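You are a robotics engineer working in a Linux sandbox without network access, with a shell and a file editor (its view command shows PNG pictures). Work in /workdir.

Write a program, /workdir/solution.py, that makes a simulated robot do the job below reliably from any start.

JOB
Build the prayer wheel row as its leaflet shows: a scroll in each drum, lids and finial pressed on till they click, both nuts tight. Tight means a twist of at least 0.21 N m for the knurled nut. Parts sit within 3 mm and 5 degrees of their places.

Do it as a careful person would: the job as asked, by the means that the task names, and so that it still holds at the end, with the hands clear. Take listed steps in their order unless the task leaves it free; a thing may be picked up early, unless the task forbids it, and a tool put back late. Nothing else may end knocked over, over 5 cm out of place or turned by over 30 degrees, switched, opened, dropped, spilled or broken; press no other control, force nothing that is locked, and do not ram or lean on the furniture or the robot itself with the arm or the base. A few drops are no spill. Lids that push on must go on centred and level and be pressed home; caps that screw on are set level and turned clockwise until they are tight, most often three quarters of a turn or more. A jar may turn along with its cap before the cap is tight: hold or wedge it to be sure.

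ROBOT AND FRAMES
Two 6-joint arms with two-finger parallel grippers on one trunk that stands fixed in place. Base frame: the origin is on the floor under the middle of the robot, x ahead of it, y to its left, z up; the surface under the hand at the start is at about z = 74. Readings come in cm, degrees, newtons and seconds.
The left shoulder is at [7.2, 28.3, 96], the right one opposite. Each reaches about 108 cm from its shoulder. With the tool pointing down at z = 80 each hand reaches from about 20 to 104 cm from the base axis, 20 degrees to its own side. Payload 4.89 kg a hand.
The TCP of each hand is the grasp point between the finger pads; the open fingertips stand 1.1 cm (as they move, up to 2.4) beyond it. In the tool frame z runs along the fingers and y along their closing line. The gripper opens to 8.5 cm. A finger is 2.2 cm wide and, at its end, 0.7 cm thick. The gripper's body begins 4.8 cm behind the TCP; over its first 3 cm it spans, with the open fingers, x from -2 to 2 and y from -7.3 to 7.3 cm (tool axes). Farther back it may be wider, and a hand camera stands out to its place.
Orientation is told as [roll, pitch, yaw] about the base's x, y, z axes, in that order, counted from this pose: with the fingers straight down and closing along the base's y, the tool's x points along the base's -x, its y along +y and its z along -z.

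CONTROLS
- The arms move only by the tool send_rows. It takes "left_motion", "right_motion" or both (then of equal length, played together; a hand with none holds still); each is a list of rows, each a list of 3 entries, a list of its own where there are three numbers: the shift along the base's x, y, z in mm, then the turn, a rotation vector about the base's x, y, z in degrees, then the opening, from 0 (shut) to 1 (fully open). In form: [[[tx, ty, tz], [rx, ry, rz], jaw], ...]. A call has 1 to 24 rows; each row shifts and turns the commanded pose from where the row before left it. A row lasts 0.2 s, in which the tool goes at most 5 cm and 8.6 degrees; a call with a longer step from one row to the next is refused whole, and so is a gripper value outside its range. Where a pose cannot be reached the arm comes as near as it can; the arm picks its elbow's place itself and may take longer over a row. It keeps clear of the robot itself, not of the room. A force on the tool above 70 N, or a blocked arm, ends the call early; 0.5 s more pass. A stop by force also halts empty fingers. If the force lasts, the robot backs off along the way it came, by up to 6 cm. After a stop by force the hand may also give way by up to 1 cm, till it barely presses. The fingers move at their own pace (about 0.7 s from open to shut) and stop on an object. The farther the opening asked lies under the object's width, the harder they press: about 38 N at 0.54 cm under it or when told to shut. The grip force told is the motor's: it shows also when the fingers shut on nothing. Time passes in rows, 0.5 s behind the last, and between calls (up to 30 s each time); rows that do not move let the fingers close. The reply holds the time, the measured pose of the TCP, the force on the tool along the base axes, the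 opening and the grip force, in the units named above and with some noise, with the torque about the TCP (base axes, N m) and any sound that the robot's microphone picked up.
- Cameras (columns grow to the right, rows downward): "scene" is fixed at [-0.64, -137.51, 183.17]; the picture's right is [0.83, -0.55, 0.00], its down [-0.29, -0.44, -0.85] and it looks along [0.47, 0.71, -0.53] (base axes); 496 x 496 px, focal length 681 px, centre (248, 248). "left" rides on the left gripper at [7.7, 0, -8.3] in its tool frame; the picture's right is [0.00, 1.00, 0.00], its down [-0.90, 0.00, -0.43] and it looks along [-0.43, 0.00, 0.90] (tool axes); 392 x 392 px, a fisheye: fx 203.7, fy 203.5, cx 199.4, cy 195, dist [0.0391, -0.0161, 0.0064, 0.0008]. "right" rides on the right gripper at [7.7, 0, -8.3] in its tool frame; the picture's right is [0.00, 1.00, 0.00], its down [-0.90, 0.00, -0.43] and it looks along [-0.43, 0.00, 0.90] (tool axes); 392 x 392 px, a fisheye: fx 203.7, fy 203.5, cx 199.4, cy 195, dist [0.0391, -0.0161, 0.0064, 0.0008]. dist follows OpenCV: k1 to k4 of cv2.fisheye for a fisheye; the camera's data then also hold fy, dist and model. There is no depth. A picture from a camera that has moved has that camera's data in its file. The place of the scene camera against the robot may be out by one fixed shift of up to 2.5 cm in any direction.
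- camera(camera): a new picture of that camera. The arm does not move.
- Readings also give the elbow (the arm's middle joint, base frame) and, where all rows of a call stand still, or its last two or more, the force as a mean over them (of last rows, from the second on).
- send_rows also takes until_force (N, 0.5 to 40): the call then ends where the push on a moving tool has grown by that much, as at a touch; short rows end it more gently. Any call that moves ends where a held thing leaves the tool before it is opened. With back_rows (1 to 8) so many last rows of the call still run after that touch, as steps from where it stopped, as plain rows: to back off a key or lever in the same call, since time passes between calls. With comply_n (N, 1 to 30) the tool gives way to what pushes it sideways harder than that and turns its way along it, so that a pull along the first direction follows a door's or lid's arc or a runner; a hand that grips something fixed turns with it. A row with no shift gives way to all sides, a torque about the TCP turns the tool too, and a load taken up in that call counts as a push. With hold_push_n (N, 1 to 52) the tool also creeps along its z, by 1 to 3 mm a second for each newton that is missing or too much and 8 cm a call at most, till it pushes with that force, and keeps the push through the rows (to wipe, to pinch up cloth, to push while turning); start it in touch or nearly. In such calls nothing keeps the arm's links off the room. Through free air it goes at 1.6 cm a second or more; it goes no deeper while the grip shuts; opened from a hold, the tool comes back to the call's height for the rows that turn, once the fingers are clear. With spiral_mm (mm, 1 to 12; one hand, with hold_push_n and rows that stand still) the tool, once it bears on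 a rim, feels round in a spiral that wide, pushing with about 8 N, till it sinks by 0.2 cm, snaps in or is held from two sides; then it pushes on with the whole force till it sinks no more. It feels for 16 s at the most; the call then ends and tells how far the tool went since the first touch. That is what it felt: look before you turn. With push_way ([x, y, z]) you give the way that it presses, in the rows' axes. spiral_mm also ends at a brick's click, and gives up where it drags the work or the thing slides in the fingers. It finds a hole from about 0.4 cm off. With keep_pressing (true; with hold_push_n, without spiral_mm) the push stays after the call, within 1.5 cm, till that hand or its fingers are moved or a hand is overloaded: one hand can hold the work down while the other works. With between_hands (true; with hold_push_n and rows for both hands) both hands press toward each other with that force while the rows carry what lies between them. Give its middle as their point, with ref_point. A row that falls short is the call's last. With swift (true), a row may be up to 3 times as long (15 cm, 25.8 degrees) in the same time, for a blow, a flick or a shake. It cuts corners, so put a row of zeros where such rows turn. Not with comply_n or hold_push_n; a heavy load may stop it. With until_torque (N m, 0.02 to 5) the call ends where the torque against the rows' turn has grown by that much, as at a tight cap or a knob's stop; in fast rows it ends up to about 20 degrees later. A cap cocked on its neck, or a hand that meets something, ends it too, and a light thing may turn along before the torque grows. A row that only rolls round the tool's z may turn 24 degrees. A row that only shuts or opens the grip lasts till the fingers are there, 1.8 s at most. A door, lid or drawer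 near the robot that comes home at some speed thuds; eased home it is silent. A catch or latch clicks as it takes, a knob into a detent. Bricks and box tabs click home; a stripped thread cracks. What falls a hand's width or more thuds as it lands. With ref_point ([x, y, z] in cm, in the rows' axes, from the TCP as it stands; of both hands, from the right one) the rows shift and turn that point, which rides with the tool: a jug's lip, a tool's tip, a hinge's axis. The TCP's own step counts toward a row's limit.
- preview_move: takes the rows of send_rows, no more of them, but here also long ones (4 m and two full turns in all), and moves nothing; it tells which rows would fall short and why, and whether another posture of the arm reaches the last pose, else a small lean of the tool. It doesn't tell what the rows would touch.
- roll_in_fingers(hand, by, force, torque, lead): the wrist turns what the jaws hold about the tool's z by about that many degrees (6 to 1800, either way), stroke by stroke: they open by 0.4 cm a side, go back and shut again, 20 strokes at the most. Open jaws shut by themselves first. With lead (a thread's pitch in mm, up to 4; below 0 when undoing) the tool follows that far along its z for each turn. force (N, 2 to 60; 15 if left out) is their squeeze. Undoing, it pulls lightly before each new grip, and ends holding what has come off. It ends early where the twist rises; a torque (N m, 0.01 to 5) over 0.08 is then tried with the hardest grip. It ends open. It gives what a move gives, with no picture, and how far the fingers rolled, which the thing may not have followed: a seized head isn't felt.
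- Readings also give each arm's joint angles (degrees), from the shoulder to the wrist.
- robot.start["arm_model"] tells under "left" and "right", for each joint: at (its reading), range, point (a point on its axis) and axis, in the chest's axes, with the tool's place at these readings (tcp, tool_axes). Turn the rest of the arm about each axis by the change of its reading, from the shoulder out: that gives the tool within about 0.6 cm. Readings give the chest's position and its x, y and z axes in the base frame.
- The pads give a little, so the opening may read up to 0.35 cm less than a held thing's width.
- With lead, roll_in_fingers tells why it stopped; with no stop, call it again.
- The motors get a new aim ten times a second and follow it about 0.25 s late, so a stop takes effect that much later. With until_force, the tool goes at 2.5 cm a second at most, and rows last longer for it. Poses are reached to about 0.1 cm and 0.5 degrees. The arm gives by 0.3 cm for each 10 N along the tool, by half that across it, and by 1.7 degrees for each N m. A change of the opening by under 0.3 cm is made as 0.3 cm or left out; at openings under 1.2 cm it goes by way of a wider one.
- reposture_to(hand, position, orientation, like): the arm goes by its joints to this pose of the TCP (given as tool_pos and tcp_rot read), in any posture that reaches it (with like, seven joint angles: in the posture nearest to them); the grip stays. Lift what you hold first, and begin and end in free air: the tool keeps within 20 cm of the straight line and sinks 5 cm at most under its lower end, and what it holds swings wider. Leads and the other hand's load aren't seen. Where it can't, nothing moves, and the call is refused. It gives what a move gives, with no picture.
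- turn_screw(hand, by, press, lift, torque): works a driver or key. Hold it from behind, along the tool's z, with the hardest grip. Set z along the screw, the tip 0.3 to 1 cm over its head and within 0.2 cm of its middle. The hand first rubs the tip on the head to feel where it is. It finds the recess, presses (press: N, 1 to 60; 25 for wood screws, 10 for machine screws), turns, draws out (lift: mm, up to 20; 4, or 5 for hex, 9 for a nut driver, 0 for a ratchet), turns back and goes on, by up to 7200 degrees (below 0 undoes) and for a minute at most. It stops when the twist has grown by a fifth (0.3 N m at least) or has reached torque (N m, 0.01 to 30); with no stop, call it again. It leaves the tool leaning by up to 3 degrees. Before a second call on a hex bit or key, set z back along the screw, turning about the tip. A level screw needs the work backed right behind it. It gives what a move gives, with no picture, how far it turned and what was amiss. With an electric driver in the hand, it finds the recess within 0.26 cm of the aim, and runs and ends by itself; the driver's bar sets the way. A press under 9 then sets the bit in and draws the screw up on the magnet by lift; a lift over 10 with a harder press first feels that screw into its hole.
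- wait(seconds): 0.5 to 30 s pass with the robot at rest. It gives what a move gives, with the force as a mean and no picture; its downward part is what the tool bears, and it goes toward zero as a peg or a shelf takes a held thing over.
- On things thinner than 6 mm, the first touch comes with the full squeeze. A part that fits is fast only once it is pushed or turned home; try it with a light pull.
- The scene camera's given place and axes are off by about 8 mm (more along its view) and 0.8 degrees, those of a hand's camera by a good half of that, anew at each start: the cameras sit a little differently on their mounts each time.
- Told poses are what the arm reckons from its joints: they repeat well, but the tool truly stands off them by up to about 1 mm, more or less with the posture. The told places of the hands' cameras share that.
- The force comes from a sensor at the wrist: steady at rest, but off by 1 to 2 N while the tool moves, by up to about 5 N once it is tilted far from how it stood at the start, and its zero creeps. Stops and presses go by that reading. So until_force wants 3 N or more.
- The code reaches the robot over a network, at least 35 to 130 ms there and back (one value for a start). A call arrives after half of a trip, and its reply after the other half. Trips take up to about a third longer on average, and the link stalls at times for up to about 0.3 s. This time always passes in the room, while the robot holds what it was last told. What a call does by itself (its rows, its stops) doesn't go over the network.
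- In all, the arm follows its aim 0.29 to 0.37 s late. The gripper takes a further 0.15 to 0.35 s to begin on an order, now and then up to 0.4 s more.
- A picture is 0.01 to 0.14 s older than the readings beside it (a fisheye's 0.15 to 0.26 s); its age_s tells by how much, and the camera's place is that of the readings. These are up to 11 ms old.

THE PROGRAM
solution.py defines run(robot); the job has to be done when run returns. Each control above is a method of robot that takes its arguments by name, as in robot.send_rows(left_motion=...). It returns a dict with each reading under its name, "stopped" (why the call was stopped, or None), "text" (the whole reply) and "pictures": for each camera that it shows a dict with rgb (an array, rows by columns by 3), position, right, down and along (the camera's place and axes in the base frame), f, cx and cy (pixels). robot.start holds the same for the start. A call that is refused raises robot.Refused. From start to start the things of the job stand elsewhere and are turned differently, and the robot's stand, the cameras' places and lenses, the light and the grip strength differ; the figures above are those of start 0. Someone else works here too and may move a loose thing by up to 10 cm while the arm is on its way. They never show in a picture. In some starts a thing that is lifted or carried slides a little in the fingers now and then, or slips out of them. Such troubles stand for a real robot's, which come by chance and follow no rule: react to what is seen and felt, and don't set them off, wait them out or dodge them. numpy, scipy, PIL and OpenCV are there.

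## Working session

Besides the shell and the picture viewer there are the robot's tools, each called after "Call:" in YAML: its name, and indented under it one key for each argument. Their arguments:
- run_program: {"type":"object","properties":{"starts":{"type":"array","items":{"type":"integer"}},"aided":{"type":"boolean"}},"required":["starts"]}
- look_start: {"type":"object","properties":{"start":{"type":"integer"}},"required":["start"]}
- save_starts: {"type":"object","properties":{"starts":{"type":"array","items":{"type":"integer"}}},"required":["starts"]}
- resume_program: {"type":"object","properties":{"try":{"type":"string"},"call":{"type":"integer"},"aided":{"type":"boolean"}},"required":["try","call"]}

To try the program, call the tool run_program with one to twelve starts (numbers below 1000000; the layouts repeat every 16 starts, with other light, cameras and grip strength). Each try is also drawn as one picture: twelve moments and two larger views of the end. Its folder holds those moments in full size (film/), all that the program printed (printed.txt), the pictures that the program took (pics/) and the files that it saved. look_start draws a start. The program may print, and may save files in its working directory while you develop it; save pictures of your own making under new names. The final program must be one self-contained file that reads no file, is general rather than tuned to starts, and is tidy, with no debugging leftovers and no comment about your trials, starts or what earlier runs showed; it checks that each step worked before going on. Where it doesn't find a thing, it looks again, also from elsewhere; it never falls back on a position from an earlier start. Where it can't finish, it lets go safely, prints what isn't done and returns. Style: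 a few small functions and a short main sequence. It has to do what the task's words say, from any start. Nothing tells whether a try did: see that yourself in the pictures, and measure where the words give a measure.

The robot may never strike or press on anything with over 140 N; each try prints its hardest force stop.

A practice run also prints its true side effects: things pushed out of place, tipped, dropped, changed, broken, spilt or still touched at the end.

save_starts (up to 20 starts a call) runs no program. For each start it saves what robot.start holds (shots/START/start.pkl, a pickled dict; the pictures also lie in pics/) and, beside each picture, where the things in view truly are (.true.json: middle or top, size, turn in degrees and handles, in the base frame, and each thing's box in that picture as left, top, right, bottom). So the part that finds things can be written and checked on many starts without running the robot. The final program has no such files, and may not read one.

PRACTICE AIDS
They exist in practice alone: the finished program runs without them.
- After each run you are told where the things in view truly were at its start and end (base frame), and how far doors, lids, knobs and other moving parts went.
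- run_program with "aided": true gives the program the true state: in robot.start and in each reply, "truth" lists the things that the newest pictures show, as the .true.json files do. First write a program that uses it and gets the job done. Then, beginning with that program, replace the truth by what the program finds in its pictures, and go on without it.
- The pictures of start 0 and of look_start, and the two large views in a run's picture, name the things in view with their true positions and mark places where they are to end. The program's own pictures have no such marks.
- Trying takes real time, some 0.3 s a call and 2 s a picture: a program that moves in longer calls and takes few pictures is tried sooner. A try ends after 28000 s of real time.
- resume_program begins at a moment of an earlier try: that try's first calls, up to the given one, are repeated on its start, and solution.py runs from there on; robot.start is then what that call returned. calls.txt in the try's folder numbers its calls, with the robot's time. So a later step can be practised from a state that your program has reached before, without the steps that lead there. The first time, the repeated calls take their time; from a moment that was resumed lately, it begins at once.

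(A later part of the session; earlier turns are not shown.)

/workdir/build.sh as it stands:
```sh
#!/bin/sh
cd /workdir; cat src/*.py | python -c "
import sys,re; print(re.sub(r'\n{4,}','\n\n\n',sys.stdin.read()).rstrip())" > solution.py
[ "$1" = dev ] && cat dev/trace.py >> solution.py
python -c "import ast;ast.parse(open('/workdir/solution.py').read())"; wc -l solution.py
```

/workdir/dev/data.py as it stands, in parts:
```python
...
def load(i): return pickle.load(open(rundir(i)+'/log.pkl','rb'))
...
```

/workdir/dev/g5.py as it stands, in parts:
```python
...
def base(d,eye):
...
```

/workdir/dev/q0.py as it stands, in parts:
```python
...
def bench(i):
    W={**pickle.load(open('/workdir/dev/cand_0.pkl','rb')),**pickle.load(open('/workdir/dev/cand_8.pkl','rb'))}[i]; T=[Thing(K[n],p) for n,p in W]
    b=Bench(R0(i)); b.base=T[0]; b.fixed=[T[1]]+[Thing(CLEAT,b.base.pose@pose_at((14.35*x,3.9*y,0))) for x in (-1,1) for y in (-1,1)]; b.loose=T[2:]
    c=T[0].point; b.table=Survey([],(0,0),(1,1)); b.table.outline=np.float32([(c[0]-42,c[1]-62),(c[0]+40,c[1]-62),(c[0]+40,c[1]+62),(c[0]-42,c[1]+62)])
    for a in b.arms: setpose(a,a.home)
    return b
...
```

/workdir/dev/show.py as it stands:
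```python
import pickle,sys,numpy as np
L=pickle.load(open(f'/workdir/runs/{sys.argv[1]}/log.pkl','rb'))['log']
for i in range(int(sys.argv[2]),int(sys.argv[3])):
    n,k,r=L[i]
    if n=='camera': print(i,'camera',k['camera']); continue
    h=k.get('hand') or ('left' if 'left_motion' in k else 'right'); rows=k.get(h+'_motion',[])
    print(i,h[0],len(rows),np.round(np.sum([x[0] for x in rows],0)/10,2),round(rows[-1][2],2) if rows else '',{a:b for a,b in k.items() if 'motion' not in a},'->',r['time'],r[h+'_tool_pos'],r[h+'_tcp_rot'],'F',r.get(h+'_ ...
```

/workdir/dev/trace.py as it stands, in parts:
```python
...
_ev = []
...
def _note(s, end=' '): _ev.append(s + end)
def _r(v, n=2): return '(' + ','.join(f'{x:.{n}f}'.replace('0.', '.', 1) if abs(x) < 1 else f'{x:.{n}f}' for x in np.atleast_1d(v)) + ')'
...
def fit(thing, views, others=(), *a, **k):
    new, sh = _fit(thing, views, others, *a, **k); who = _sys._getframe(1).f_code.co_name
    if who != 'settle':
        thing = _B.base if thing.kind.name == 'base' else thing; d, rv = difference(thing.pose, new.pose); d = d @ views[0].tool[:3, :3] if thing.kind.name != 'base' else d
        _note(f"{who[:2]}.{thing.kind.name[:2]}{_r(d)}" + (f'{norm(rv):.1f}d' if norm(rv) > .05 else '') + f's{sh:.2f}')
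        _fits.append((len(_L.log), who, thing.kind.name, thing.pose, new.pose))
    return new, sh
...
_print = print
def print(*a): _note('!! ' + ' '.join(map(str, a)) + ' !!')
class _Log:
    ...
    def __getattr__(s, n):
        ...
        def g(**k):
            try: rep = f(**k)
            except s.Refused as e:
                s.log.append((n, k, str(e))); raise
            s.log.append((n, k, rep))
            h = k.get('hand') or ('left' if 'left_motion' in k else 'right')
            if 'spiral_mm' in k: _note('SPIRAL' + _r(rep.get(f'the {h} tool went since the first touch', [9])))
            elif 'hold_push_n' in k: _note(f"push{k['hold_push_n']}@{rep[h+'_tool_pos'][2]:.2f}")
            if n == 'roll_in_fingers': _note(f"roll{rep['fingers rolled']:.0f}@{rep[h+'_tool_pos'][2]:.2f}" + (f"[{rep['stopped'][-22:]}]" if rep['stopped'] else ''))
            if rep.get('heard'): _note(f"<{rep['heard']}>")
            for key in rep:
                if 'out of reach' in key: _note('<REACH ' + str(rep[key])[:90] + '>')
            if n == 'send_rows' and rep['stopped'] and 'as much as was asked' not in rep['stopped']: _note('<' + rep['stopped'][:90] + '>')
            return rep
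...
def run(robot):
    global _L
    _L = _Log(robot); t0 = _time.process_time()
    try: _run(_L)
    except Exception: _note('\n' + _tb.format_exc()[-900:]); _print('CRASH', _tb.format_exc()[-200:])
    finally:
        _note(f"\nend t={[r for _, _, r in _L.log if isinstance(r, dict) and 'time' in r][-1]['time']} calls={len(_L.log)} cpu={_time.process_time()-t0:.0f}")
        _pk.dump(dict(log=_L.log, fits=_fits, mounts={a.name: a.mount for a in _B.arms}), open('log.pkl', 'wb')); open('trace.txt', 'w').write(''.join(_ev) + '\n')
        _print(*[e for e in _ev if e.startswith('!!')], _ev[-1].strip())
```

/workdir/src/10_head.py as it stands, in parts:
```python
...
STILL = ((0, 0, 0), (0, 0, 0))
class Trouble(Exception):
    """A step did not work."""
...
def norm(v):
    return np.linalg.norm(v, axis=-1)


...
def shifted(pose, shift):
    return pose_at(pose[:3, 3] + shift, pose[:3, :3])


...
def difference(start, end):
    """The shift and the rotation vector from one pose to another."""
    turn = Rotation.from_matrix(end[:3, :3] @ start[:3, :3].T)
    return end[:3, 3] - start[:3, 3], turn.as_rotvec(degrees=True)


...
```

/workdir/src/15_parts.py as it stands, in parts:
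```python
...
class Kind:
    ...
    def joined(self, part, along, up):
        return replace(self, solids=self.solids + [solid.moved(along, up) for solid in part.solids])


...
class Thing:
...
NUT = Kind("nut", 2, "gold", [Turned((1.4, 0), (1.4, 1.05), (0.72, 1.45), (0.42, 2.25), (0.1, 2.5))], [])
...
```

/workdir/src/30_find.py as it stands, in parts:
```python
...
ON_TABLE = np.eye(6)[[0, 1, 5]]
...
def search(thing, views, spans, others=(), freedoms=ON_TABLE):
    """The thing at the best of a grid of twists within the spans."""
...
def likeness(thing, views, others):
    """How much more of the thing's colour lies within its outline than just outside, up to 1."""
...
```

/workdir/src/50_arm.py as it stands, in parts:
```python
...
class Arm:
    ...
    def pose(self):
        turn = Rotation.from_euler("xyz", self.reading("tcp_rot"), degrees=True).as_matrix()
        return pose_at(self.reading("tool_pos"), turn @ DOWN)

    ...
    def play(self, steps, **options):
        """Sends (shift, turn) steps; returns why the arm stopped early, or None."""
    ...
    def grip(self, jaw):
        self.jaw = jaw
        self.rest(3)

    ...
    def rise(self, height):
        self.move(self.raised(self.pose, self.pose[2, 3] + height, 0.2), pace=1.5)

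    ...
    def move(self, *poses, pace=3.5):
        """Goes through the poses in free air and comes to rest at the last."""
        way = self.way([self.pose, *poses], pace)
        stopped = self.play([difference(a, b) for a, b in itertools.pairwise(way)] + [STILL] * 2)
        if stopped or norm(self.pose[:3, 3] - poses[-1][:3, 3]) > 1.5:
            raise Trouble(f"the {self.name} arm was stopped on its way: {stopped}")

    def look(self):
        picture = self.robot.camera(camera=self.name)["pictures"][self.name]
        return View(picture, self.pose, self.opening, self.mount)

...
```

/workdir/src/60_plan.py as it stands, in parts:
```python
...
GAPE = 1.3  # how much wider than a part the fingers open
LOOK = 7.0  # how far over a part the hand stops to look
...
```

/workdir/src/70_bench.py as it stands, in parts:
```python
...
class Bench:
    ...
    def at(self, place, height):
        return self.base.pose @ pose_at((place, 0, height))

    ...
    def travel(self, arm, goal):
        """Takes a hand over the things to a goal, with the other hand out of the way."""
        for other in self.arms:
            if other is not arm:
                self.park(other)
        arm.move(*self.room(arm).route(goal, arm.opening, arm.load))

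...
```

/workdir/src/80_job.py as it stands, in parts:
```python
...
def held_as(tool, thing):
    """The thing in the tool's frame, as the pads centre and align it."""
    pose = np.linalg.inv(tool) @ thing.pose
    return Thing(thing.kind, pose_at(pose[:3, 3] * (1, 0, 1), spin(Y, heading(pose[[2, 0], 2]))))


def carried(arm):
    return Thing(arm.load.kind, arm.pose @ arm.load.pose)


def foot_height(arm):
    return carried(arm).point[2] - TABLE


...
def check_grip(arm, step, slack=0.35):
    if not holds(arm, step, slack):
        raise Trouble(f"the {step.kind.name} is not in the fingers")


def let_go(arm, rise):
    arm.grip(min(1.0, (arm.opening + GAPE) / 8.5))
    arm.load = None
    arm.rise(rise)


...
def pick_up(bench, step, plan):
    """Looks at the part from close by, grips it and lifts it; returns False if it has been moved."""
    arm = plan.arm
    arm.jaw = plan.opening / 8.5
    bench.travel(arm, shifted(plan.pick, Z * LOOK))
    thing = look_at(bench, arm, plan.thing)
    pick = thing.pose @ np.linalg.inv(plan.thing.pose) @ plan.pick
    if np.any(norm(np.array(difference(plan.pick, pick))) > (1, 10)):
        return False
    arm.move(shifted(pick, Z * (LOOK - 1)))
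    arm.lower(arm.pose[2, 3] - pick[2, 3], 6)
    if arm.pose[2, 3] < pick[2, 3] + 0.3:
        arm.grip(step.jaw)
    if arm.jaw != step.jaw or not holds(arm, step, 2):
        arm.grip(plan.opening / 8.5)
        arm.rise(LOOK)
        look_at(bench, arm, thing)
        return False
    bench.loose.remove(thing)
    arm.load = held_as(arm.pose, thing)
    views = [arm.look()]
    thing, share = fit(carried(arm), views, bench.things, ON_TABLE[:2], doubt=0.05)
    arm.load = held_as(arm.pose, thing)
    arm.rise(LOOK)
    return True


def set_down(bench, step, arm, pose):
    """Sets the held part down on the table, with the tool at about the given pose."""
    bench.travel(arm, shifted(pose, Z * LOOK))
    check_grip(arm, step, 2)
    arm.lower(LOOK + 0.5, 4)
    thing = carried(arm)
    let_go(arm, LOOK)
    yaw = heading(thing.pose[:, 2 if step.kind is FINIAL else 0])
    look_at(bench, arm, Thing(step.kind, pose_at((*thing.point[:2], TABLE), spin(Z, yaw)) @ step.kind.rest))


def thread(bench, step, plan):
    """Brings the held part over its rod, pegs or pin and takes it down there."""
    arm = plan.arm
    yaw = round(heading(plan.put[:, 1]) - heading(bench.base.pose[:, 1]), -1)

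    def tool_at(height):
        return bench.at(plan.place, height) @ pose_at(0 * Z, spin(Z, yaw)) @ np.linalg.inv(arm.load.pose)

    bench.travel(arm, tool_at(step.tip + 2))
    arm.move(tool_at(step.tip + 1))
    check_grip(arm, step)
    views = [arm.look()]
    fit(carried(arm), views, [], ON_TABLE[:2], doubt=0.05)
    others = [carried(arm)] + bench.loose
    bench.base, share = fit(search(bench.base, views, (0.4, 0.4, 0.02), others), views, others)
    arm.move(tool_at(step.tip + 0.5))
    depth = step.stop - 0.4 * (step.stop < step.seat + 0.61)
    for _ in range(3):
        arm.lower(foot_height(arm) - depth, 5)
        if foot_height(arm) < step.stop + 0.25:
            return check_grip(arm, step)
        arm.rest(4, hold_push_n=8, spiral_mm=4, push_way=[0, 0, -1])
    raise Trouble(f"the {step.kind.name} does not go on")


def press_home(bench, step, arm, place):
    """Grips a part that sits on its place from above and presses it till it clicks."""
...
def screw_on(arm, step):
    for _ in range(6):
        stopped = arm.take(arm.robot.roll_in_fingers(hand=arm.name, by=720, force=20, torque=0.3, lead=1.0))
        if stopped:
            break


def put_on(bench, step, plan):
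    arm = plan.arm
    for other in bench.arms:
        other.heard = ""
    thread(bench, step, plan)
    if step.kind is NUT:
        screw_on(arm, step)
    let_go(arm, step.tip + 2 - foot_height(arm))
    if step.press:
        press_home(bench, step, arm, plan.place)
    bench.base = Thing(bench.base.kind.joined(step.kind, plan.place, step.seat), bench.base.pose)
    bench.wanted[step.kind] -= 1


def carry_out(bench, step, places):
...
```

```bash
cd /workdir/dev; python show.py 017_start0 289 302; python - <<'E'
import pickle
L=pickle.load(open('/workdir/runs/017_start0/log.pkl','rb'))['log']
for i in (235,236,237,292): print(i,[l for l in L[i][2]['text'].split('\n') if not l.startswith(('left_','right_','chest'))])
E
```

```text
289 r 20 [ 0.    0.   -4.61] 0 {'until_force': 5} -> 677.5 [82.96, -9.11, 89.6] [0.3, -7.8, 20.2] F [0.0, 0.1, -0.4] 1.76  ose now lies on the row's line, as far along as the tool got
290 r 4 [0. 0. 0.] 0 {'hold_push_n': 8, 'spiral_mm': 4, 'push_way': [0, 0, -1]} -> 687.9 [82.82, -9.24, 86.52] [0.3, -8.6, 20.2] F [-1.57, 1.23, 5.31] 1.76  d from two sides; the commanded pose is now the measured one
291 r 2 [ 0.   0.  -0.2] 0 {'until_force': 5} -> 689.0 [82.83, -9.24, 86.51] [0.3, -8.6, 20.3] F [0.4, -0.3, 4.3] 1.76  
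292 r 3 [0. 0. 0.] 0.36 {} -> 691.1 [82.83, -9.24, 86.52] [0.3, -8.6, 20.3] F [0.46, -0.33, 0.73] 3.08  
293 r 6 [0.   0.   5.91] 0.36 {} -> 693.0 [82.8, -9.25, 92.22] [0.3, -8.6, 20.3] F [0.28, -0.01, 0.37] 3.08  
294 r 7 [0.26 0.14 1.33] 0.36 {} -> 695.2 [83.07, -9.16, 93.57] [0.0, 0.0, 20.3] F [-0.13, -0.35, 0.13] 3.04  
295 r 3 [-0.01  0.05 -3.02] 0.36 {} -> 696.5 [83.07, -9.02, 90.51] [0.0, 0.0, 19.8] F [0.4, 0.01, 0.05] 3.08  
296 r 17 [ 0.    0.   -3.96] 0.36 {'until_force': 6} -> 700.6 [83.05, -9.07, 86.52] [0.0, 0.0, 19.8] F [0.5, 0.0, 0.6] 3.04  
297 r 3 [0. 0. 0.] 0 {} -> 702.6 [83.06, -9.07, 86.53] [0.0, 0.0, 19.8] F [0.59, -0.31, 0.71] 1.72  
298 r 8 [0. 0. 0.] 0 {'hold_push_n': 20} -> 704.9 [83.12, -9.08, 86.4] [-0.1, -0.2, 19.8] F [-2.83, -1.71, 16.5] 1.72 snap 
299 r 3 [0. 0. 0.] 0.36 {} -> 707.4 [83.12, -9.09, 86.4] [0.0, -0.1, 19.8] F [0.22, -0.12, 0.38] 3.04  
300 r 7 [0. 0. 7.] 0.36 {} -> 709.5 [83.02, -9.04, 92.35] [0.0, -0.1, 19.8] F [-0.01, -0.34, 0.4] 3.04  
301 r 24 [-42.35 -47.25  19.64] 0.36 {} -> 715.4 [40.64, -56.23, 111.95] [-0.1, -0.2, 9.5] F [0.3, -0.1, 0.0] 3.04  
235 ['time: 560.1', "left joints allow a turn about the tool's z of: [170.0, -170.0]", 'heard: snap']
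236 ['time: 562.9', "left joints allow a turn about the tool's z of: [170.0, -170.0]"]
237 ['time: 565.0', "left joints allow a turn about the tool's z of: [170.0, -170.0]"]
292 ['time: 691.1', "right joints allow a turn about the tool's z of: [180.0, -160.0]"]
```

```bash
cd /workdir; python - <<'E'
def sub(f,a,b,n=1):
    s=open(f).read(); assert a in s,(f,a); open(f,'w').write(s.replace(a,b,n))
f='src/50_arm.py'
sub(f,"""        way = self.way([self.pose, *poses], pace)
        stopped = self.play([difference(a, b) for a, b in itertools.pairwise(way)] + [STILL] * 2)
        if stopped or norm(self.pose[:3, 3] - poses[-1][:3, 3]) > 1.5:
            raise Trouble(f"the {self.name} arm was stopped on its way: {stopped}")
""","""        for _ in range(3):
            way, poses = self.way([self.pose, *poses], pace), poses[-1:]
            if self.play([difference(a, b) for a, b in itertools.pairwise(way)] + [STILL] * 2):
                break
            if norm(self.pose[:3, 3] - way[-1][:3, 3]) < 0.6:
                return
        raise Trouble(f"the {self.name} arm was stopped on its way")
""")
sub(f,"0.2), pace=1.5)","0.2), pace=2.5)")
f='src/80_job.py'
sub(f,"""    views = [arm.look()]
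    thing, share = fit(carried(arm), views, bench.things, ON_TABLE[:2], doubt=0.05)
    arm.load = held_as(arm.pose, thing)
""","""    thing, _ = fit(carried(arm), [arm.look()], bench.things, ON_TABLE[:2], doubt=0.05)
    arm.load = Thing(step.kind, np.linalg.inv(arm.pose) @ thing.pose)
""")
sub(f,"""    bench.travel(arm, tool_at(step.tip + 2))
    arm.move(tool_at(step.tip + 1))
    check_grip(arm, step)
    views = [arm.look()]
    fit(carried(arm), views, [], ON_TABLE[:2], doubt=0.05)
""","""    bench.travel(arm, tool_at(step.tip + 1.5))
    check_grip(arm, step)
    views = [arm.look()]
    thing, _ = fit(search(carried(arm), views, (0.6, 0.6, 0)), views, [], ON_TABLE[:2], doubt=0.05)
    shift = thing.point - carried(arm).point
    if norm(shift) > 0.25:
        raise Trouble(f"the {step.kind.name} has slid in the fingers")
    arm.load = Thing(step.kind, np.linalg.inv(arm.pose) @ shifted(thing.pose, -shift / 2))
""")
sub(f,"""    arm.move(tool_at(step.tip + 0.5))
""","""    arm.move(tool_at(step.tip + 0.9))
    arm.move(tool_at(step.tip + 0.5))
""")
sub(f,"""    let_go(arm, LOOK)
    if not arm.heard:
        print(f"no click from the {step.kind.name}")
""","""    let_go(arm, LOOK)
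    if not arm.heard:
        print(f"no click from the {step.kind.name}")
    return arm
""")
sub(f,"""    if step.kind is NUT:
        screw_on(arm, step)
    let_go(arm, step.tip + 2 - foot_height(arm))
    if step.press:
        press_home(bench, step, arm, plan.place)
    bench.base = Thing(bench.base.kind.joined(step.kind, plan.place, step.seat), bench.base.pose)
    bench.wanted[step.kind] -= 1
""","""    if step.kind is NUT:
        screw_on(arm, step)
    let_go(arm, step.tip + 2 - foot_height(arm))
    if step.press:
        arm = press_home(bench, step, arm, plan.place)
    check_seat(bench, step, arm, plan.place)
    bench.base = Thing(bench.base.kind.joined(step.kind, plan.place, step.seat), bench.base.pose)
    bench.wanted[step.kind] -= 1
""")
sub(f,"""def put_on(""","""def check_seat(bench, step, arm, place):
    views, thing = [arm.look()], Thing(step.kind, bench.at(place, step.seat))
    fit(search(thing, views, (0.8,), [bench.base], np.eye(6)[2:3]), views, [bench.base], np.eye(6)[2:3])


def put_on(""")
sub(f,"""    arm.grip(min(1.0, (arm.opening + GAPE) / 8.5))
""","""    arm.grip(min(1.0, (arm.opening + GAPE) / 8.5))
""")
f='dev/trace.py'
sub(f,"thing = _B.base if thing.kind.name == 'base' else thing;","F = _sys._getframe(1).f_locals; thing = _B.base if thing.kind.name == 'base' else carried(F['arm']) if who == 'thread' else F['thing'] if who == 'check_seat' else thing;")
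sub(f,"if thing.kind.name != 'base' else d\n","if who in ('thread', 'pick_up') and thing.kind.name != 'base' else d\n")
sub(f,"""        _note(f"{who[:2]}.{thing.kind.name[:2]}{_r(d)}\"""","""        d = d[2:] if who == 'check_seat' else d[:2]
        _note(f"{'b' if thing.kind.name == 'base' else who[0]}{_r(d)}\"""")
sub(f,"+ f's{sh:.2f}')","+ f's{sh*100:.0f}' + (f'l{100*likeness(new, views, []):.0f}' if who == 'check_seat' else ''))")
sub(f,"and 'as much as was asked' not in rep['stopped']:","and 'as much as was asked' not in rep['stopped'] and 'it sank' not in rep['stopped']:")
sub(f,"_print(*[e for e in _ev if e.startswith('!!')], _ev[-1].strip())","_print(sum(e.startswith('!!') for e in _ev), 'notes', _ev[-1].strip())")
E
./build.sh dev
```

```text
1267 solution.py
```

Call:
run_program:
  starts: [0,1,2,3,4,5,6,7,9,10,11,15]
  aided: true

```text
start 0: the program ran to its end; ended at 926 s after 401 calls; force stops 0; side effects: none; picture: runs/018_start0/film.png
truly, at the start (base frame, cm): bearing collar middle [83.1, 22.3, 74.6], turned 90.0 degrees; copper drum middle [67.7, 10.0, 76.6], turned -173.0 degrees; prayer scroll middle [70.1, 0.2, 75.9], turned 171.0 degrees; bearing collar middle [57.3, 16.8, 74.6], turned 70.0 degrees; copper drum middle [56.5, 32.0, 76.6], turned -101.0 degrees; prayer scroll middle [87.9, 32.5, 75.9], turned -80.0 degrees; bearing collar middle [75.1, -15.4, 74.6], turned -49.0 degrees; copper drum middle [80.8, 37.0, 76.6], turned 82.0 degrees; prayer scroll middle [91.0, 41.5, 75.9], turned 57.0 degrees; turned post middle [111.9, -32.3, 78.5], turned 88.0 degrees; turned post middle [92.8, -19.1, 78.5], turned -159.0 degrees; top beam middle [55.1, -8.7, 75.1], turned 125.0 degrees; ridged roof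 middle [87.8, -37.3, 76.2], turned -76.0 degrees; drum lid middle [93.9, -11.9, 75.4], turned 76.0 degrees; drum lid middle [97.6, 30.1, 75.4], turned -1.0 degrees; drum lid middle [101.9, 21.8, 75.4], turned -168.0 degrees
truly, at the end (base frame, cm): 
CRASH                                    ~~~~~~~~~~~~~^^^^^^^^^^^^^^^^
  File "solution.py", line 902, in fetch
    raise Trouble(f"no {kind.name} can be reached")
<run_path>.Trouble: no lid can be reached

3 notes end t=925.9 calls=402 cpu=37

start 1: the program ran to its end; ended at 1494 s after 506 calls; force stops 0; side effects: none; picture: runs/018_start1/film.png
truly, at the start (base frame, cm): bearing collar middle [95.6, 7.9, 74.6], turned -105.0 degrees; copper drum middle [93.9, 23.0, 76.6], turned -116.0 degrees; prayer scroll middle [68.3, 38.4, 75.9], turned -170.0 degrees; bearing collar middle [69.6, -2.0, 74.6], turned 88.0 degrees; copper drum middle [58.5, 15.1, 76.6], turned 49.0 degrees; prayer scroll middle [111.2, 44.8, 75.9], turned 100.0 degrees; bearing collar middle [77.8, 29.0, 74.6], turned -3.0 degrees; copper drum middle [92.6, 44.1, 76.6], turned -102.0 degrees; prayer scroll middle [86.1, 28.7, 75.9], turned -153.0 degrees; turned post middle [86.1, -24.2, 78.5], turned -112.0 degrees; turned post middle [97.1, -4.4, 78.5], turned -26.0 degrees; top beam middle [64.6, -21.8, 75.1], turned -176.0 degrees; ridged roof middle [78.9, -43.1, 76.2], turned -145.0 degrees; drum lid middle [95.1, 32.1, 75.4], turned 70.0 degrees; drum lid middle [74.5, 60.0, 75.4], turned 80.0 degrees; drum lid middle [84.6, 62.6, 75.4], turned 54.0 degrees
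truly, at the end (base frame, cm): copper drum middle [83.0, 1.0, 80.2], turned -104.0 degrees; copper drum middle [83.0, 8.0, 80.2], turned 29.0 degrees; copper drum middle [82.9, 14.9, 80.2], turned -150.0 degrees; turned post middle [82.8, -4.9, 80.9], turned -53.0 degrees; turned post middle [82.9, 20.7, 80.9], turned 1.0 degrees; top beam middle [82.9, 8.1, 86.5], turned 90.0 degrees; ridged roof middle [82.9, 8.0, 89.0], turned -90.0 degrees; drum lid middle [83.0, 1.0, 83.6], turned 48.0 degrees; drum lid middle [82.9, 14.9, 83.6], turned 47.0 degrees; drum lid middle [83.0, 8.0, 83.6], turned 12.0 degrees; knurled nut middle [82.9, -4.8, 88.0], turned -109.0 degrees; knurled nut middle [82.9, 20.8, 88.0], turned 92.0 degrees; roof finial middle [82.9, 8.0, 92.2], turned 112.0 degrees
2 notes end t=1494.0 calls=507 cpu=35

start 2: the program did not end by itself; ended at 363 s after 163 calls; force stops 0; side effects: pw drum1 is still touched; picture: runs/018_start2/film.png
truly, at the start (base frame, cm): bearing collar middle [66.7, 14.5, 74.6], turned 179.0 degrees; copper drum middle [90.0, 57.7, 76.6], turned -87.0 degrees; prayer scroll middle [94.0, 30.7, 75.9], turned -84.0 degrees; bearing collar middle [74.8, 21.9, 74.6], turned 42.0 degrees; copper drum middle [63.5, 27.2, 76.6], turned 102.0 degrees; prayer scroll middle [71.2, 37.2, 75.9], turned -79.0 degrees; bearing collar middle [63.4, 5.1, 74.6], turned 156.0 degrees; copper drum middle [61.4, 58.1, 76.6], turned 133.0 degrees; prayer scroll middle [90.1, 48.2, 75.9], turned 159.0 degrees; turned post middle [96.6, 8.0, 78.5], turned 168.0 degrees; turned post middle [94.2, -24.6, 78.5], turned 43.0 degrees; top beam middle [69.0, -23.1, 75.1], turned -93.0 degrees; ridged roof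 middle [82.4, -22.0, 76.2], turned -75.0 degrees; drum lid middle [83.2, 34.3, 75.4], turned -60.0 degrees; drum lid middle [79.9, 60.2, 75.4], turned -68.0 degrees; drum lid middle [67.3, 49.0, 75.4], turned 54.0 degrees
truly, at the end (base frame, cm): copper drum middle [82.7, 1.1, 90.3], turned -147.0 degrees; prayer scroll middle [94.0, 30.7, 75.9], turned -84.0 degrees; bearing collar middle [82.9, 1.0, 77.0], turned 8.0 degrees; copper drum middle [82.9, 15.0, 80.2], turned 63.0 degrees; prayer scroll middle [71.2, 37.2, 75.9], turned -79.0 degrees; copper drum middle [82.9, 8.0, 80.2], turned 75.0 degrees; prayer scroll middle [90.1, 48.2, 75.9], turned 159.0 degrees; turned post middle [96.6, 8.0, 78.5], turned 168.0 degrees; turned post middle [94.2, -24.6, 78.5], turned 43.0 degrees; top beam middle [69.0, -23.1, 75.1], turned -93.0 degrees; ridged roof middle [82.4, -22.0, 76.2], turned -75.0 degrees; drum lid middle [83.2, 34.3, 75.4], turned -60.0 degrees; drum lid middle [79.9, 60.2, 75.4], turned -68.0 degrees; drum lid middle [67.3, 49.0, 75.4], turned 54.0 degrees; knurled nut middle [90.6, -39.9, 75.2], turned -150.0 degrees; knurled nut middle [55.6, -12.5, 75.2], turned -126.0 degrees

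start 3: the program ran to its end; ended at 1412 s after 495 calls; force stops 0; side effects: none; picture: runs/018_start3/film.png
truly, at the start (base frame, cm): bearing collar middle [67.2, -7.8, 74.6], turned 152.0 degrees; copper drum middle [63.1, 21.0, 76.6], turned -73.0 degrees; prayer scroll middle [93.5, 7.1, 75.9], turned -44.0 degrees; bearing collar middle [66.9, -17.0, 74.6], turned 152.0 degrees; copper drum middle [92.2, 17.0, 76.6], turned -155.0 degrees; prayer scroll middle [93.3, 27.5, 75.9], turned 14.0 degrees; bearing collar middle [65.6, -25.4, 74.6], turned 13.0 degrees; copper drum middle [91.9, 44.2, 76.6], turned 95.0 degrees; prayer scroll middle [65.1, 34.5, 75.9], turned 147.0 degrees; turned post middle [59.6, -30.5, 78.5], turned -151.0 degrees; turned post middle [65.4, -30.3, 78.5], turned -175.0 degrees; top beam middle [100.3, -30.7, 75.1], turned -87.0 degrees; ridged roof middle [87.6, -30.0, 76.2], turned -86.0 degrees; drum lid middle [80.9, 37.4, 75.4], turned -176.0 degrees; drum lid middle [68.9, 1.0, 75.4], turned -135.0 degrees; drum lid middle [78.1, 22.3, 75.4], turned 72.0 degrees
truly, at the end (base frame, cm): copper drum middle [83.1, 5.0, 80.2], turned -104.0 degrees; copper drum middle [83.1, -8.9, 80.2], turned 175.0 degrees; copper drum middle [83.1, -1.9, 80.2], turned 44.0 degrees; turned post middle [83.1, -14.8, 80.9], turned -98.0 degrees; turned post middle [83.0, 10.9, 80.9], turned 156.0 degrees; top beam middle [83.0, -1.9, 86.5], turned 90.0 degrees; ridged roof middle [83.1, -1.8, 89.0], turned 90.0 degrees; drum lid middle [83.1, 5.0, 83.6], turned 152.0 degrees; drum lid middle [83.1, -8.9, 83.6], turned -137.0 degrees; drum lid middle [83.1, -1.9, 83.6], turned 47.0 degrees; knurled nut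 middle [83.0, -14.8, 88.0], turned -97.0 degrees; knurled nut middle [83.0, 10.8, 88.0], turned 158.0 degrees; roof finial middle [83.1, -1.8, 92.2], turned 113.0 degrees
1 notes end t=1412.3 calls=496 cpu=32

start 4: the program ran to its end; ended at 1407 s after 504 calls; force stops 0; side effects: none; picture: runs/018_start4/film.png
truly, at the start (base frame, cm): bearing collar middle [58.7, 11.0, 74.6], turned -63.0 degrees; copper drum middle [72.2, 12.8, 76.6], turned -154.0 degrees; prayer scroll middle [93.3, 0.3, 75.9], turned 56.0 degrees; bearing collar middle [97.9, -17.4, 74.6], turned 171.0 degrees; copper drum middle [65.9, -8.5, 76.6], turned -154.0 degrees; prayer scroll middle [88.7, 24.7, 75.9], turned 16.0 degrees; bearing collar middle [89.3, -35.7, 74.6], turned 144.0 degrees; copper drum middle [55.8, 23.7, 76.6], turned 104.0 degrees; prayer scroll middle [75.1, 21.1, 75.9], turned -42.0 degrees; turned post middle [60.4, -33.0, 78.5], turned 174.0 degrees; turned post middle [73.8, -15.6, 78.5], turned 114.0 degrees; top beam middle [70.5, -34.8, 75.1], turned -91.0 degrees; ridged roof middle [80.1, -34.6, 76.2], turned -90.0 degrees; drum lid middle [93.7, 35.7, 75.4], turned -69.0 degrees; drum lid middle [95.3, 15.0, 75.4], turned 138.0 degrees; drum lid middle [75.5, 28.2, 75.4], turned 180.0 degrees
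truly, at the end (base frame, cm): copper drum middle [83.0, 0.0, 80.2], turned 176.0 degrees; copper drum middle [83.1, -7.0, 80.2], turned -144.0 degrees; copper drum middle [83.1, -14.0, 80.2], turned 108.0 degrees; turned post middle [83.1, -19.8, 80.9], turned -127.0 degrees; turned post middle [83.0, 5.8, 80.9], turned 84.0 degrees; top beam middle [83.0, -7.1, 86.5], turned 90.0 degrees; ridged roof middle [83.1, -7.1, 89.0], turned -90.0 degrees; drum lid middle [83.1, -7.0, 83.6], turned -102.0 degrees; drum lid middle [83.1, -14.0, 83.6], turned 120.0 degrees; drum lid middle [83.0, 0.0, 83.6], turned 159.0 degrees; knurled nut middle [83.0, 5.8, 88.0], turned 115.0 degrees; knurled nut middle [83.1, -19.8, 88.0], turned -82.0 degrees; roof finial middle [83.1, -7.1, 92.1], turned -150.0 degrees
2 notes end t=1407.4 calls=505 cpu=35

start 5: the program ran to its end; ended at 1350 s after 461 calls; force stops 0; side effects: none; picture: runs/018_start5/film.png
truly, at the start (base frame, cm): bearing collar middle [72.4, 30.0, 74.6], turned 60.0 degrees; copper drum middle [68.7, 42.9, 76.6], turned -9.0 degrees; prayer scroll middle [94.0, 24.4, 75.9], turned -118.0 degrees; bearing collar middle [74.4, -5.9, 74.6], turned -2.0 degrees; copper drum middle [53.9, 29.0, 76.6], turned -21.0 degrees; prayer scroll middle [71.4, 7.7, 75.9], turned 78.0 degrees; bearing collar middle [66.1, 22.2, 74.6], turned 152.0 degrees; copper drum middle [58.4, 20.1, 76.6], turned -19.0 degrees; prayer scroll middle [89.8, 50.0, 75.9], turned -77.0 degrees; turned post middle [69.4, 1.7, 78.5], turned -176.0 degrees; turned post middle [94.9, 9.3, 78.5], turned -110.0 degrees; top beam middle [62.9, -16.3, 75.1], turned -88.0 degrees; ridged roof middle [82.3,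 -26.5, 76.2], turned 124.0 degrees; drum lid middle [84.8, 27.3, 75.4], turned 91.0 degrees; drum lid middle [72.3, 59.8, 75.4], turned -41.0 degrees; drum lid middle [98.2, 43.5, 75.4], turned 89.0 degrees
truly, at the end (base frame, cm): copper drum middle [82.9, 1.0, 80.2], turned -59.0 degrees; copper drum middle [82.9, 8.1, 80.2], turned -52.0 degrees; copper drum middle [82.9, 15.0, 80.2], turned -48.0 degrees; turned post middle [82.9, 20.9, 80.9], turned 143.0 degrees; turned post middle [82.9, -4.7, 80.9], turned -119.0 degrees; top beam middle [83.0, 8.0, 86.5], turned -90.0 degrees; ridged roof middle [83.0, 8.1, 89.0], turned -90.0 degrees; drum lid middle [82.9, 8.1, 83.6], turned 115.0 degrees; drum lid middle [82.9, 15.0, 83.6], turned -88.0 degrees; drum lid middle [82.9, 1.0, 83.6], turned 47.0 degrees; knurled nut middle [82.9, -4.8, 88.0], turned 75.0 degrees; knurled nut middle [82.9, 20.8, 88.0], turned -176.0 degrees; roof finial middle [83.0, 8.1, 92.1], turned -128.0 degrees
0 notes end t=1350.4 calls=462 cpu=33

start 6: the program ran to its end; ended at 723 s after 326 calls; force stops 0; side effects: none; picture: runs/018_start6/film.png
truly, at the start (base frame, cm): bearing collar middle [61.6, 6.2, 74.6], turned 76.0 degrees; copper drum middle [72.7, 5.3, 76.6], turned -64.0 degrees; prayer scroll middle [104.9, 34.0, 75.9], turned -22.0 degrees; bearing collar middle [71.8, -13.2, 74.6], turned 14.0 degrees; copper drum middle [57.0, 25.4, 76.6], turned -173.0 degrees; prayer scroll middle [67.9, 15.7, 75.9], turned 31.0 degrees; bearing collar middle [59.9, -23.8, 74.6], turned -64.0 degrees; copper drum middle [84.0, 11.1, 76.6], turned 165.0 degrees; prayer scroll middle [97.7, -9.7, 75.9], turned -135.0 degrees; turned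 post middle [64.1, -17.5, 78.5], turned -126.0 degrees; turned post middle [94.1, -47.1, 78.5], turned 126.0 degrees; top beam middle [71.3, -46.5, 75.1], turned -91.0 degrees; ridged roof middle [82.6, -47.2, 76.2], turned -106.0 degrees; drum lid middle [81.3, 22.8, 75.4], turned 122.0 degrees; drum lid middle [100.8, 22.1, 75.4], turned 169.0 degrees; drum lid middle [78.2, 38.8, 75.4], turned 149.0 degrees
truly, at the end (base frame, cm): copper drum middle [82.9, -12.0, 80.2], turned -64.0 degrees; prayer scroll middle [82.9, -19.0, 80.1], turned -53.0 degrees; copper drum middle [82.9, -19.1, 80.2], turned -173.0 degrees; prayer scroll middle [83.0, -12.0, 80.1], turned 11.0 degrees; copper drum middle [82.9, -5.0, 80.2], turned 115.0 degrees; turned post middle [64.1, -17.5, 78.5], turned -126.0 degrees; turned post middle [94.1, -47.1, 78.5], turned 126.0 degrees; top beam middle [71.3, -46.5, 75.1], turned -91.0 degrees; ridged roof middle [82.6, -47.2, 76.2], turned -106.0 degrees; drum lid middle [82.9, -5.0, 83.6], turned 87.0 degrees; drum lid middle [82.9, -12.0, 83.6], turned 151.0 degrees; drum lid middle [84.1, 35.1, 75.4], turned -68.0 degrees; knurled nut middle [95.0, -29.2, 75.2], turned -167.0 degrees; knurled nut middle [97.7, -53.5, 75.2], turned 89.0 degrees; roof finial middle [66.0, -35.6, 74.7], turned -114.0 degrees; axle plank middle [82.9, -12.0, 81.0], turned -90.0 degrees
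CRASH                                    ~~~~~~~~~~~~~^^^^^^^^^^^^^^^^
  File "solution.py", line 902, in fetch
    raise Trouble(f"no {kind.name} can be reached")
<run_path>.Trouble: no lid can be reached

1 notes end t=722.6 calls=327 cpu=27

start 7: the program ran to its end; ended at 870 s after 389 calls; force stops 0; side effects: none; picture: runs/018_start7/film.png
truly, at the start (base frame, cm): bearing collar middle [59.6, 20.3, 74.6], turned -139.0 degrees; copper drum middle [76.8, 56.4, 76.6], turned 41.0 degrees; prayer scroll middle [68.7, 11.5, 75.9], turned -78.0 degrees; bearing collar middle [66.3, -2.6, 74.6], turned -131.0 degrees; copper drum middle [94.4, 49.1, 76.6], turned 170.0 degrees; prayer scroll middle [68.1, 31.6, 75.9], turned -173.0 degrees; bearing collar middle [64.3, -10.6, 74.6], turned -119.0 degrees; copper drum middle [57.3, 41.6, 76.6], turned -101.0 degrees; prayer scroll middle [93.5, 34.6, 75.9], turned -17.0 degrees; turned post middle [91.0, 5.8, 78.5], turned -37.0 degrees; turned post middle [75.4, 2.2, 78.5], turned 73.0 degrees; top beam middle [73.0, -29.0, 75.1], turned -90.0 degrees; ridged roof middle [89.7, -27.2, 76.2], turned 157.0 degrees; drum lid middle [76.1, 36.9, 75.4], turned -76.0 degrees; drum lid middle [80.4, 24.5, 75.4], turned 42.0 degrees; drum lid middle [108.7, 30.3, 75.4], turned -175.0 degrees
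truly, at the end (base frame, cm): copper drum middle [83.0, 3.2, 80.2], turned -23.0 degrees; copper drum middle [83.1, -3.9, 80.2], turned 123.0 degrees; copper drum middle [83.0, 10.1, 80.2], turned -161.0 degrees; prayer scroll middle [82.9, -3.9, 80.1], turned -37.0 degrees; turned post middle [91.0, 5.8, 78.5], turned -37.0 degrees; turned post middle [75.4, 2.2, 78.5], turned 73.0 degrees; top beam middle [73.0, -29.0, 75.1], turned -90.0 degrees; ridged roof middle [89.7, -27.2, 76.2], turned 157.0 degrees; drum lid middle [83.0, 10.1, 83.6], turned -104.0 degrees; drum lid middle [83.0, 3.2, 83.6], turned 17.0 degrees; drum lid middle [109.6, 31.6, 75.6], turned 46.0 degrees; knurled nut middle [83.9, -16.2, 75.2], turned 130.0 degrees; knurled nut middle [78.1, -37.8, 75.2], turned -13.0 degrees; roof finial middle [53.0, 1.3, 74.7], turned 83.0 degrees; axle plank middle [83.0, 3.1, 81.0], turned -90.0 degrees; prayer wheel leaflet middle [113.8, 0.1, 87.3], turned -88.0 degrees
CRASH                                    ~~~~~~~~~~~~~^^^^^^^^^^^^^^^^
  File "solution.py", line 902, in fetch
    raise Trouble(f"no {kind.name} can be reached")
<run_path>.Trouble: no lid can be reached

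4 notes end t=869.6 calls=390 cpu=31

start 9: the program ran to its end; ended at 723 s after 316 calls; force stops 0; side effects: none; picture: runs/018_start9/film.png
truly, at the start (base frame, cm): bearing collar middle [76.4, -31.0, 74.6], turned 60.0 degrees; copper drum middle [78.8, 17.3, 76.6], turned -7.0 degrees; prayer scroll middle [78.6, 28.3, 75.9], turned -161.0 degrees; bearing collar middle [86.0, 10.6, 74.6], turned 134.0 degrees; copper drum middle [54.1, 7.7, 76.6], turned -137.0 degrees; prayer scroll middle [94.3, 0.4, 75.9], turned 9.0 degrees; bearing collar middle [57.9, -26.1, 74.6], turned 12.0 degrees; copper drum middle [65.3, 20.0, 76.6], turned -46.0 degrees; prayer scroll middle [74.5, 37.6, 75.9], turned 41.0 degrees; turned post middle [103.7, -48.6, 78.5], turned 56.0 degrees; turned post middle [85.4, -43.9, 78.5], turned -90.0 degrees; top beam middle [67.6, -31.6, 75.1], turned -91.0 degrees; ridged roof middle [76.9, -47.9, 76.2], turned -78.0 degrees; drum lid middle [72.0, 4.0, 75.4], turned -42.0 degrees; drum lid middle [94.6, 22.3, 75.4], turned -101.0 degrees; drum lid middle [100.7, 33.6, 75.4], turned 29.0 degrees
truly, at the end (base frame, cm): copper drum middle [82.9, -5.0, 80.2], turned -57.0 degrees; prayer scroll middle [78.6, 28.3, 75.9], turned -161.0 degrees; copper drum middle [83.0, -12.0, 80.2], turned -146.0 degrees; prayer scroll middle [94.3, 0.4, 75.9], turned 9.0 degrees; copper drum middle [83.1, -19.0, 80.2], turned -41.0 degrees; prayer scroll middle [77.5, 41.6, 75.7], turned -69.0 degrees; turned post middle [103.7, -48.6, 78.5], turned 56.0 degrees; turned post middle [85.4, -43.9, 78.5], turned -90.0 degrees; top beam middle [67.6, -31.6, 75.1], turned -91.0 degrees; ridged roof middle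 [76.9, -47.9, 76.2], turned -78.0 degrees; drum lid middle [72.0, 4.0, 75.4], turned -42.0 degrees; drum lid middle [94.6, 22.3, 75.4], turned -101.0 degrees; drum lid middle [100.7, 33.6, 75.4], turned 29.0 degrees; knurled nut middle [92.5, -33.9, 75.2], turned -98.0 degrees; knurled nut middle [100.6, -42.7, 75.2], turned -102.0 degrees; roof finial middle [59.1, -5.1, 74.7], turned -114.0 degrees
CRASH (bench, step, list(step.places))
    ~~~~~~~~~^^^^^^^^^^^^^^^^^^^^^^^^^^^^^^^^
  File "solution.py", line 1178, in carry_out
    raise Trouble("too many mishaps")
<run_path>.Trouble: too many mishaps

5 notes end t=723.3 calls=317 cpu=33

start 10: the program ran to its end; ended at 1450 s after 478 calls; force stops 0; side effects: none; picture: runs/018_start10/film.png
truly, at the start (base frame, cm): bearing collar middle [90.7, -10.1, 74.6], turned -91.0 degrees; copper drum middle [60.3, 5.5, 76.6], turned -177.0 degrees; prayer scroll middle [61.3, -6.5, 75.9], turned -24.0 degrees; bearing collar middle [71.7, 10.2, 74.6], turned -162.0 degrees; copper drum middle [96.9, 16.0, 76.6], turned 19.0 degrees; prayer scroll middle [87.2, 8.4, 75.9], turned 146.0 degrees; bearing collar middle [93.3, 8.5, 74.6], turned -116.0 degrees; copper drum middle [75.3, 38.5, 76.6], turned 98.0 degrees; prayer scroll middle [77.6, 16.2, 75.9], turned 30.0 degrees; turned post middle [92.1, -66.0, 78.5], turned 161.0 degrees; turned post middle [95.5, -44.6, 78.5], turned 75.0 degrees; top beam middle [62.8, -37.9, 75.1], turned -66.0 degrees; ridged roof middle [78.1, -41.3, 76.2], turned -90.0 degrees; drum lid middle [91.2, 37.3, 75.4], turned 92.0 degrees; drum lid middle [69.5, 20.0, 75.4], turned -23.0 degrees; drum lid middle [99.6, 32.7, 75.4], turned -143.0 degrees
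truly, at the end (base frame, cm): copper drum middle [83.0, -12.1, 80.2], turned -175.0 degrees; copper drum middle [83.0, -19.1, 80.2], turned -32.0 degrees; copper drum middle [82.9, -5.0, 80.2], turned 29.0 degrees; turned post middle [83.0, -24.8, 80.9], turned -118.0 degrees; turned post middle [82.9, 0.8, 80.9], turned 146.0 degrees; top beam middle [83.0, -12.1, 86.5], turned 90.0 degrees; ridged roof middle [83.0, -12.1, 89.0], turned 91.0 degrees; drum lid middle [82.9, -5.0, 83.6], turned 43.0 degrees; drum lid middle [83.0, -19.1, 83.6], turned -66.0 degrees; drum lid middle [83.0, -12.1, 83.6], turned -174.0 degrees; knurled nut middle [82.9, 0.8, 88.0], turned -107.0 degrees; knurled nut middle [83.0, -24.8, 88.0], turned -20.0 degrees; roof finial middle [83.0, -12.1, 92.1], turned 114.0 degrees
0 notes end t=1449.8 calls=479 cpu=33

start 11: the program ran to its end; ended at 1394 s after 487 calls; force stops 0; side effects: none; picture: runs/018_start11/film.png
truly, at the start (base frame, cm): bearing collar middle [66.2, -14.4, 74.6], turned -59.0 degrees; copper drum middle [54.3, 33.2, 76.6], turned -154.0 degrees; prayer scroll middle [77.5, 29.0, 75.9], turned -79.0 degrees; bearing collar middle [79.9, -12.3, 74.6], turned -82.0 degrees; copper drum middle [84.4, 27.4, 76.6], turned -91.0 degrees; prayer scroll middle [70.6, 44.4, 75.9], turned -101.0 degrees; bearing collar middle [68.2, 8.1, 74.6], turned -161.0 degrees; copper drum middle [80.9, 54.6, 76.6], turned -123.0 degrees; prayer scroll middle [108.2, 40.6, 75.9], turned 79.0 degrees; turned post middle [64.2, 1.2, 78.5], turned -84.0 degrees; turned post middle [105.4, -32.2, 78.5], turned -122.0 degrees; top beam middle [72.9, -21.5, 75.1], turned -90.0 degrees; ridged roof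 middle [86.6, -33.6, 76.2], turned 65.0 degrees; drum lid middle [57.2, 21.2, 75.4], turned 84.0 degrees; drum lid middle [92.0, 15.5, 75.4], turned 9.0 degrees; drum lid middle [92.3, 35.6, 75.4], turned -15.0 degrees
truly, at the end (base frame, cm): copper drum middle [83.0, 8.0, 80.2], turned 169.0 degrees; copper drum middle [83.0, 1.0, 80.2], turned -151.0 degrees; copper drum middle [83.0, 15.0, 80.2], turned 177.0 degrees; turned post middle [82.9, 20.8, 80.9], turned -128.0 degrees; turned post middle [82.9, -4.8, 80.9], turned -52.0 degrees; top beam middle [83.0, 8.1, 86.5], turned -90.0 degrees; ridged roof middle [82.9, 8.1, 89.0], turned 90.0 degrees; drum lid middle [83.0, 15.0, 83.6], turned 93.0 degrees; drum lid middle [83.0, 1.0, 83.6], turned 2.0 degrees; drum lid middle [83.0, 8.0, 83.6], turned -32.0 degrees; knurled nut middle [83.0, -4.8, 88.0], turned -120.0 degrees; knurled nut middle [83.0, 20.8, 88.0], turned 35.0 degrees; roof finial middle [82.9, 8.1, 92.1], turned -113.0 degrees
0 notes end t=1393.8 calls=488 cpu=35

start 15: the program ran to its end; ended at 1173 s after 413 calls; force stops 0; side effects: none; picture: runs/018_start15/film.png
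truly, at the start (base frame, cm): bearing collar middle [44.2, -60.7, 74.6], turned -127.0 degrees; copper drum middle [68.5, -25.7, 76.6], turned 170.0 degrees; prayer scroll middle [82.6, -7.6, 75.9], turned -85.0 degrees; bearing collar middle [76.7, -62.9, 74.6], turned 14.0 degrees; copper drum middle [99.0, -9.2, 76.6], turned 123.0 degrees; prayer scroll middle [66.6, 0.3, 75.9], turned -154.0 degrees; bearing collar middle [55.5, -36.3, 74.6], turned 152.0 degrees; copper drum middle [37.9, -40.8, 76.6], turned 156.0 degrees; prayer scroll middle [58.9, -2.5, 75.9], turned -99.0 degrees; turned post middle [77.0, -84.7, 78.5], turned 156.0 degrees; turned post middle [83.0, -91.9, 78.5], turned 19.0 degrees; top beam middle [57.2, -74.8, 75.1], turned -92.0 degrees; ridged roof middle [64.8, -74.2, 76.2], turned -93.0 degrees; drum lid middle [59.6, -12.9, 75.4], turned -82.0 degrees; drum lid middle [79.8, -37.7, 75.4], turned -15.0 degrees; drum lid middle [53.9, -23.0, 75.4], turned 39.0 degrees
truly, at the end (base frame, cm): bearing collar middle [68.2, -53.9, 77.0], turned -125.0 degrees; copper drum middle [68.1, -46.8, 80.2], turned 119.0 degrees; prayer scroll middle [68.2, -39.8, 80.1], turned -148.0 degrees; copper drum middle [68.1, -53.8, 80.2], turned 51.0 degrees; prayer scroll middle [68.2, -53.8, 80.1], turned 156.0 degrees; bearing collar middle [68.1, -46.9, 77.0], turned 146.0 degrees; copper drum middle [68.2, -39.8, 80.2], turned 109.0 degrees; prayer scroll middle [68.2, -46.9, 80.1], turned -147.0 degrees; turned post middle [68.1, -59.6, 80.9], turned 142.0 degrees; turned post middle [68.1, -34.1, 80.9], turned 130.0 degrees; top beam middle [68.2, -46.9, 86.5], turned -90.0 degrees; ridged roof middle [68.2, -47.0, 89.0], turned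 90.0 degrees; drum lid middle [68.1, -46.8, 83.6], turned -132.0 degrees; drum lid middle [68.1, -53.8, 83.6], turned 9.0 degrees; drum lid middle [68.2, -39.8, 83.6], turned 3.0 degrees; knurled nut middle [68.1, -59.7, 88.0], turned -40.0 degrees
0 notes end t=1173.1 calls=414 cpu=30
```

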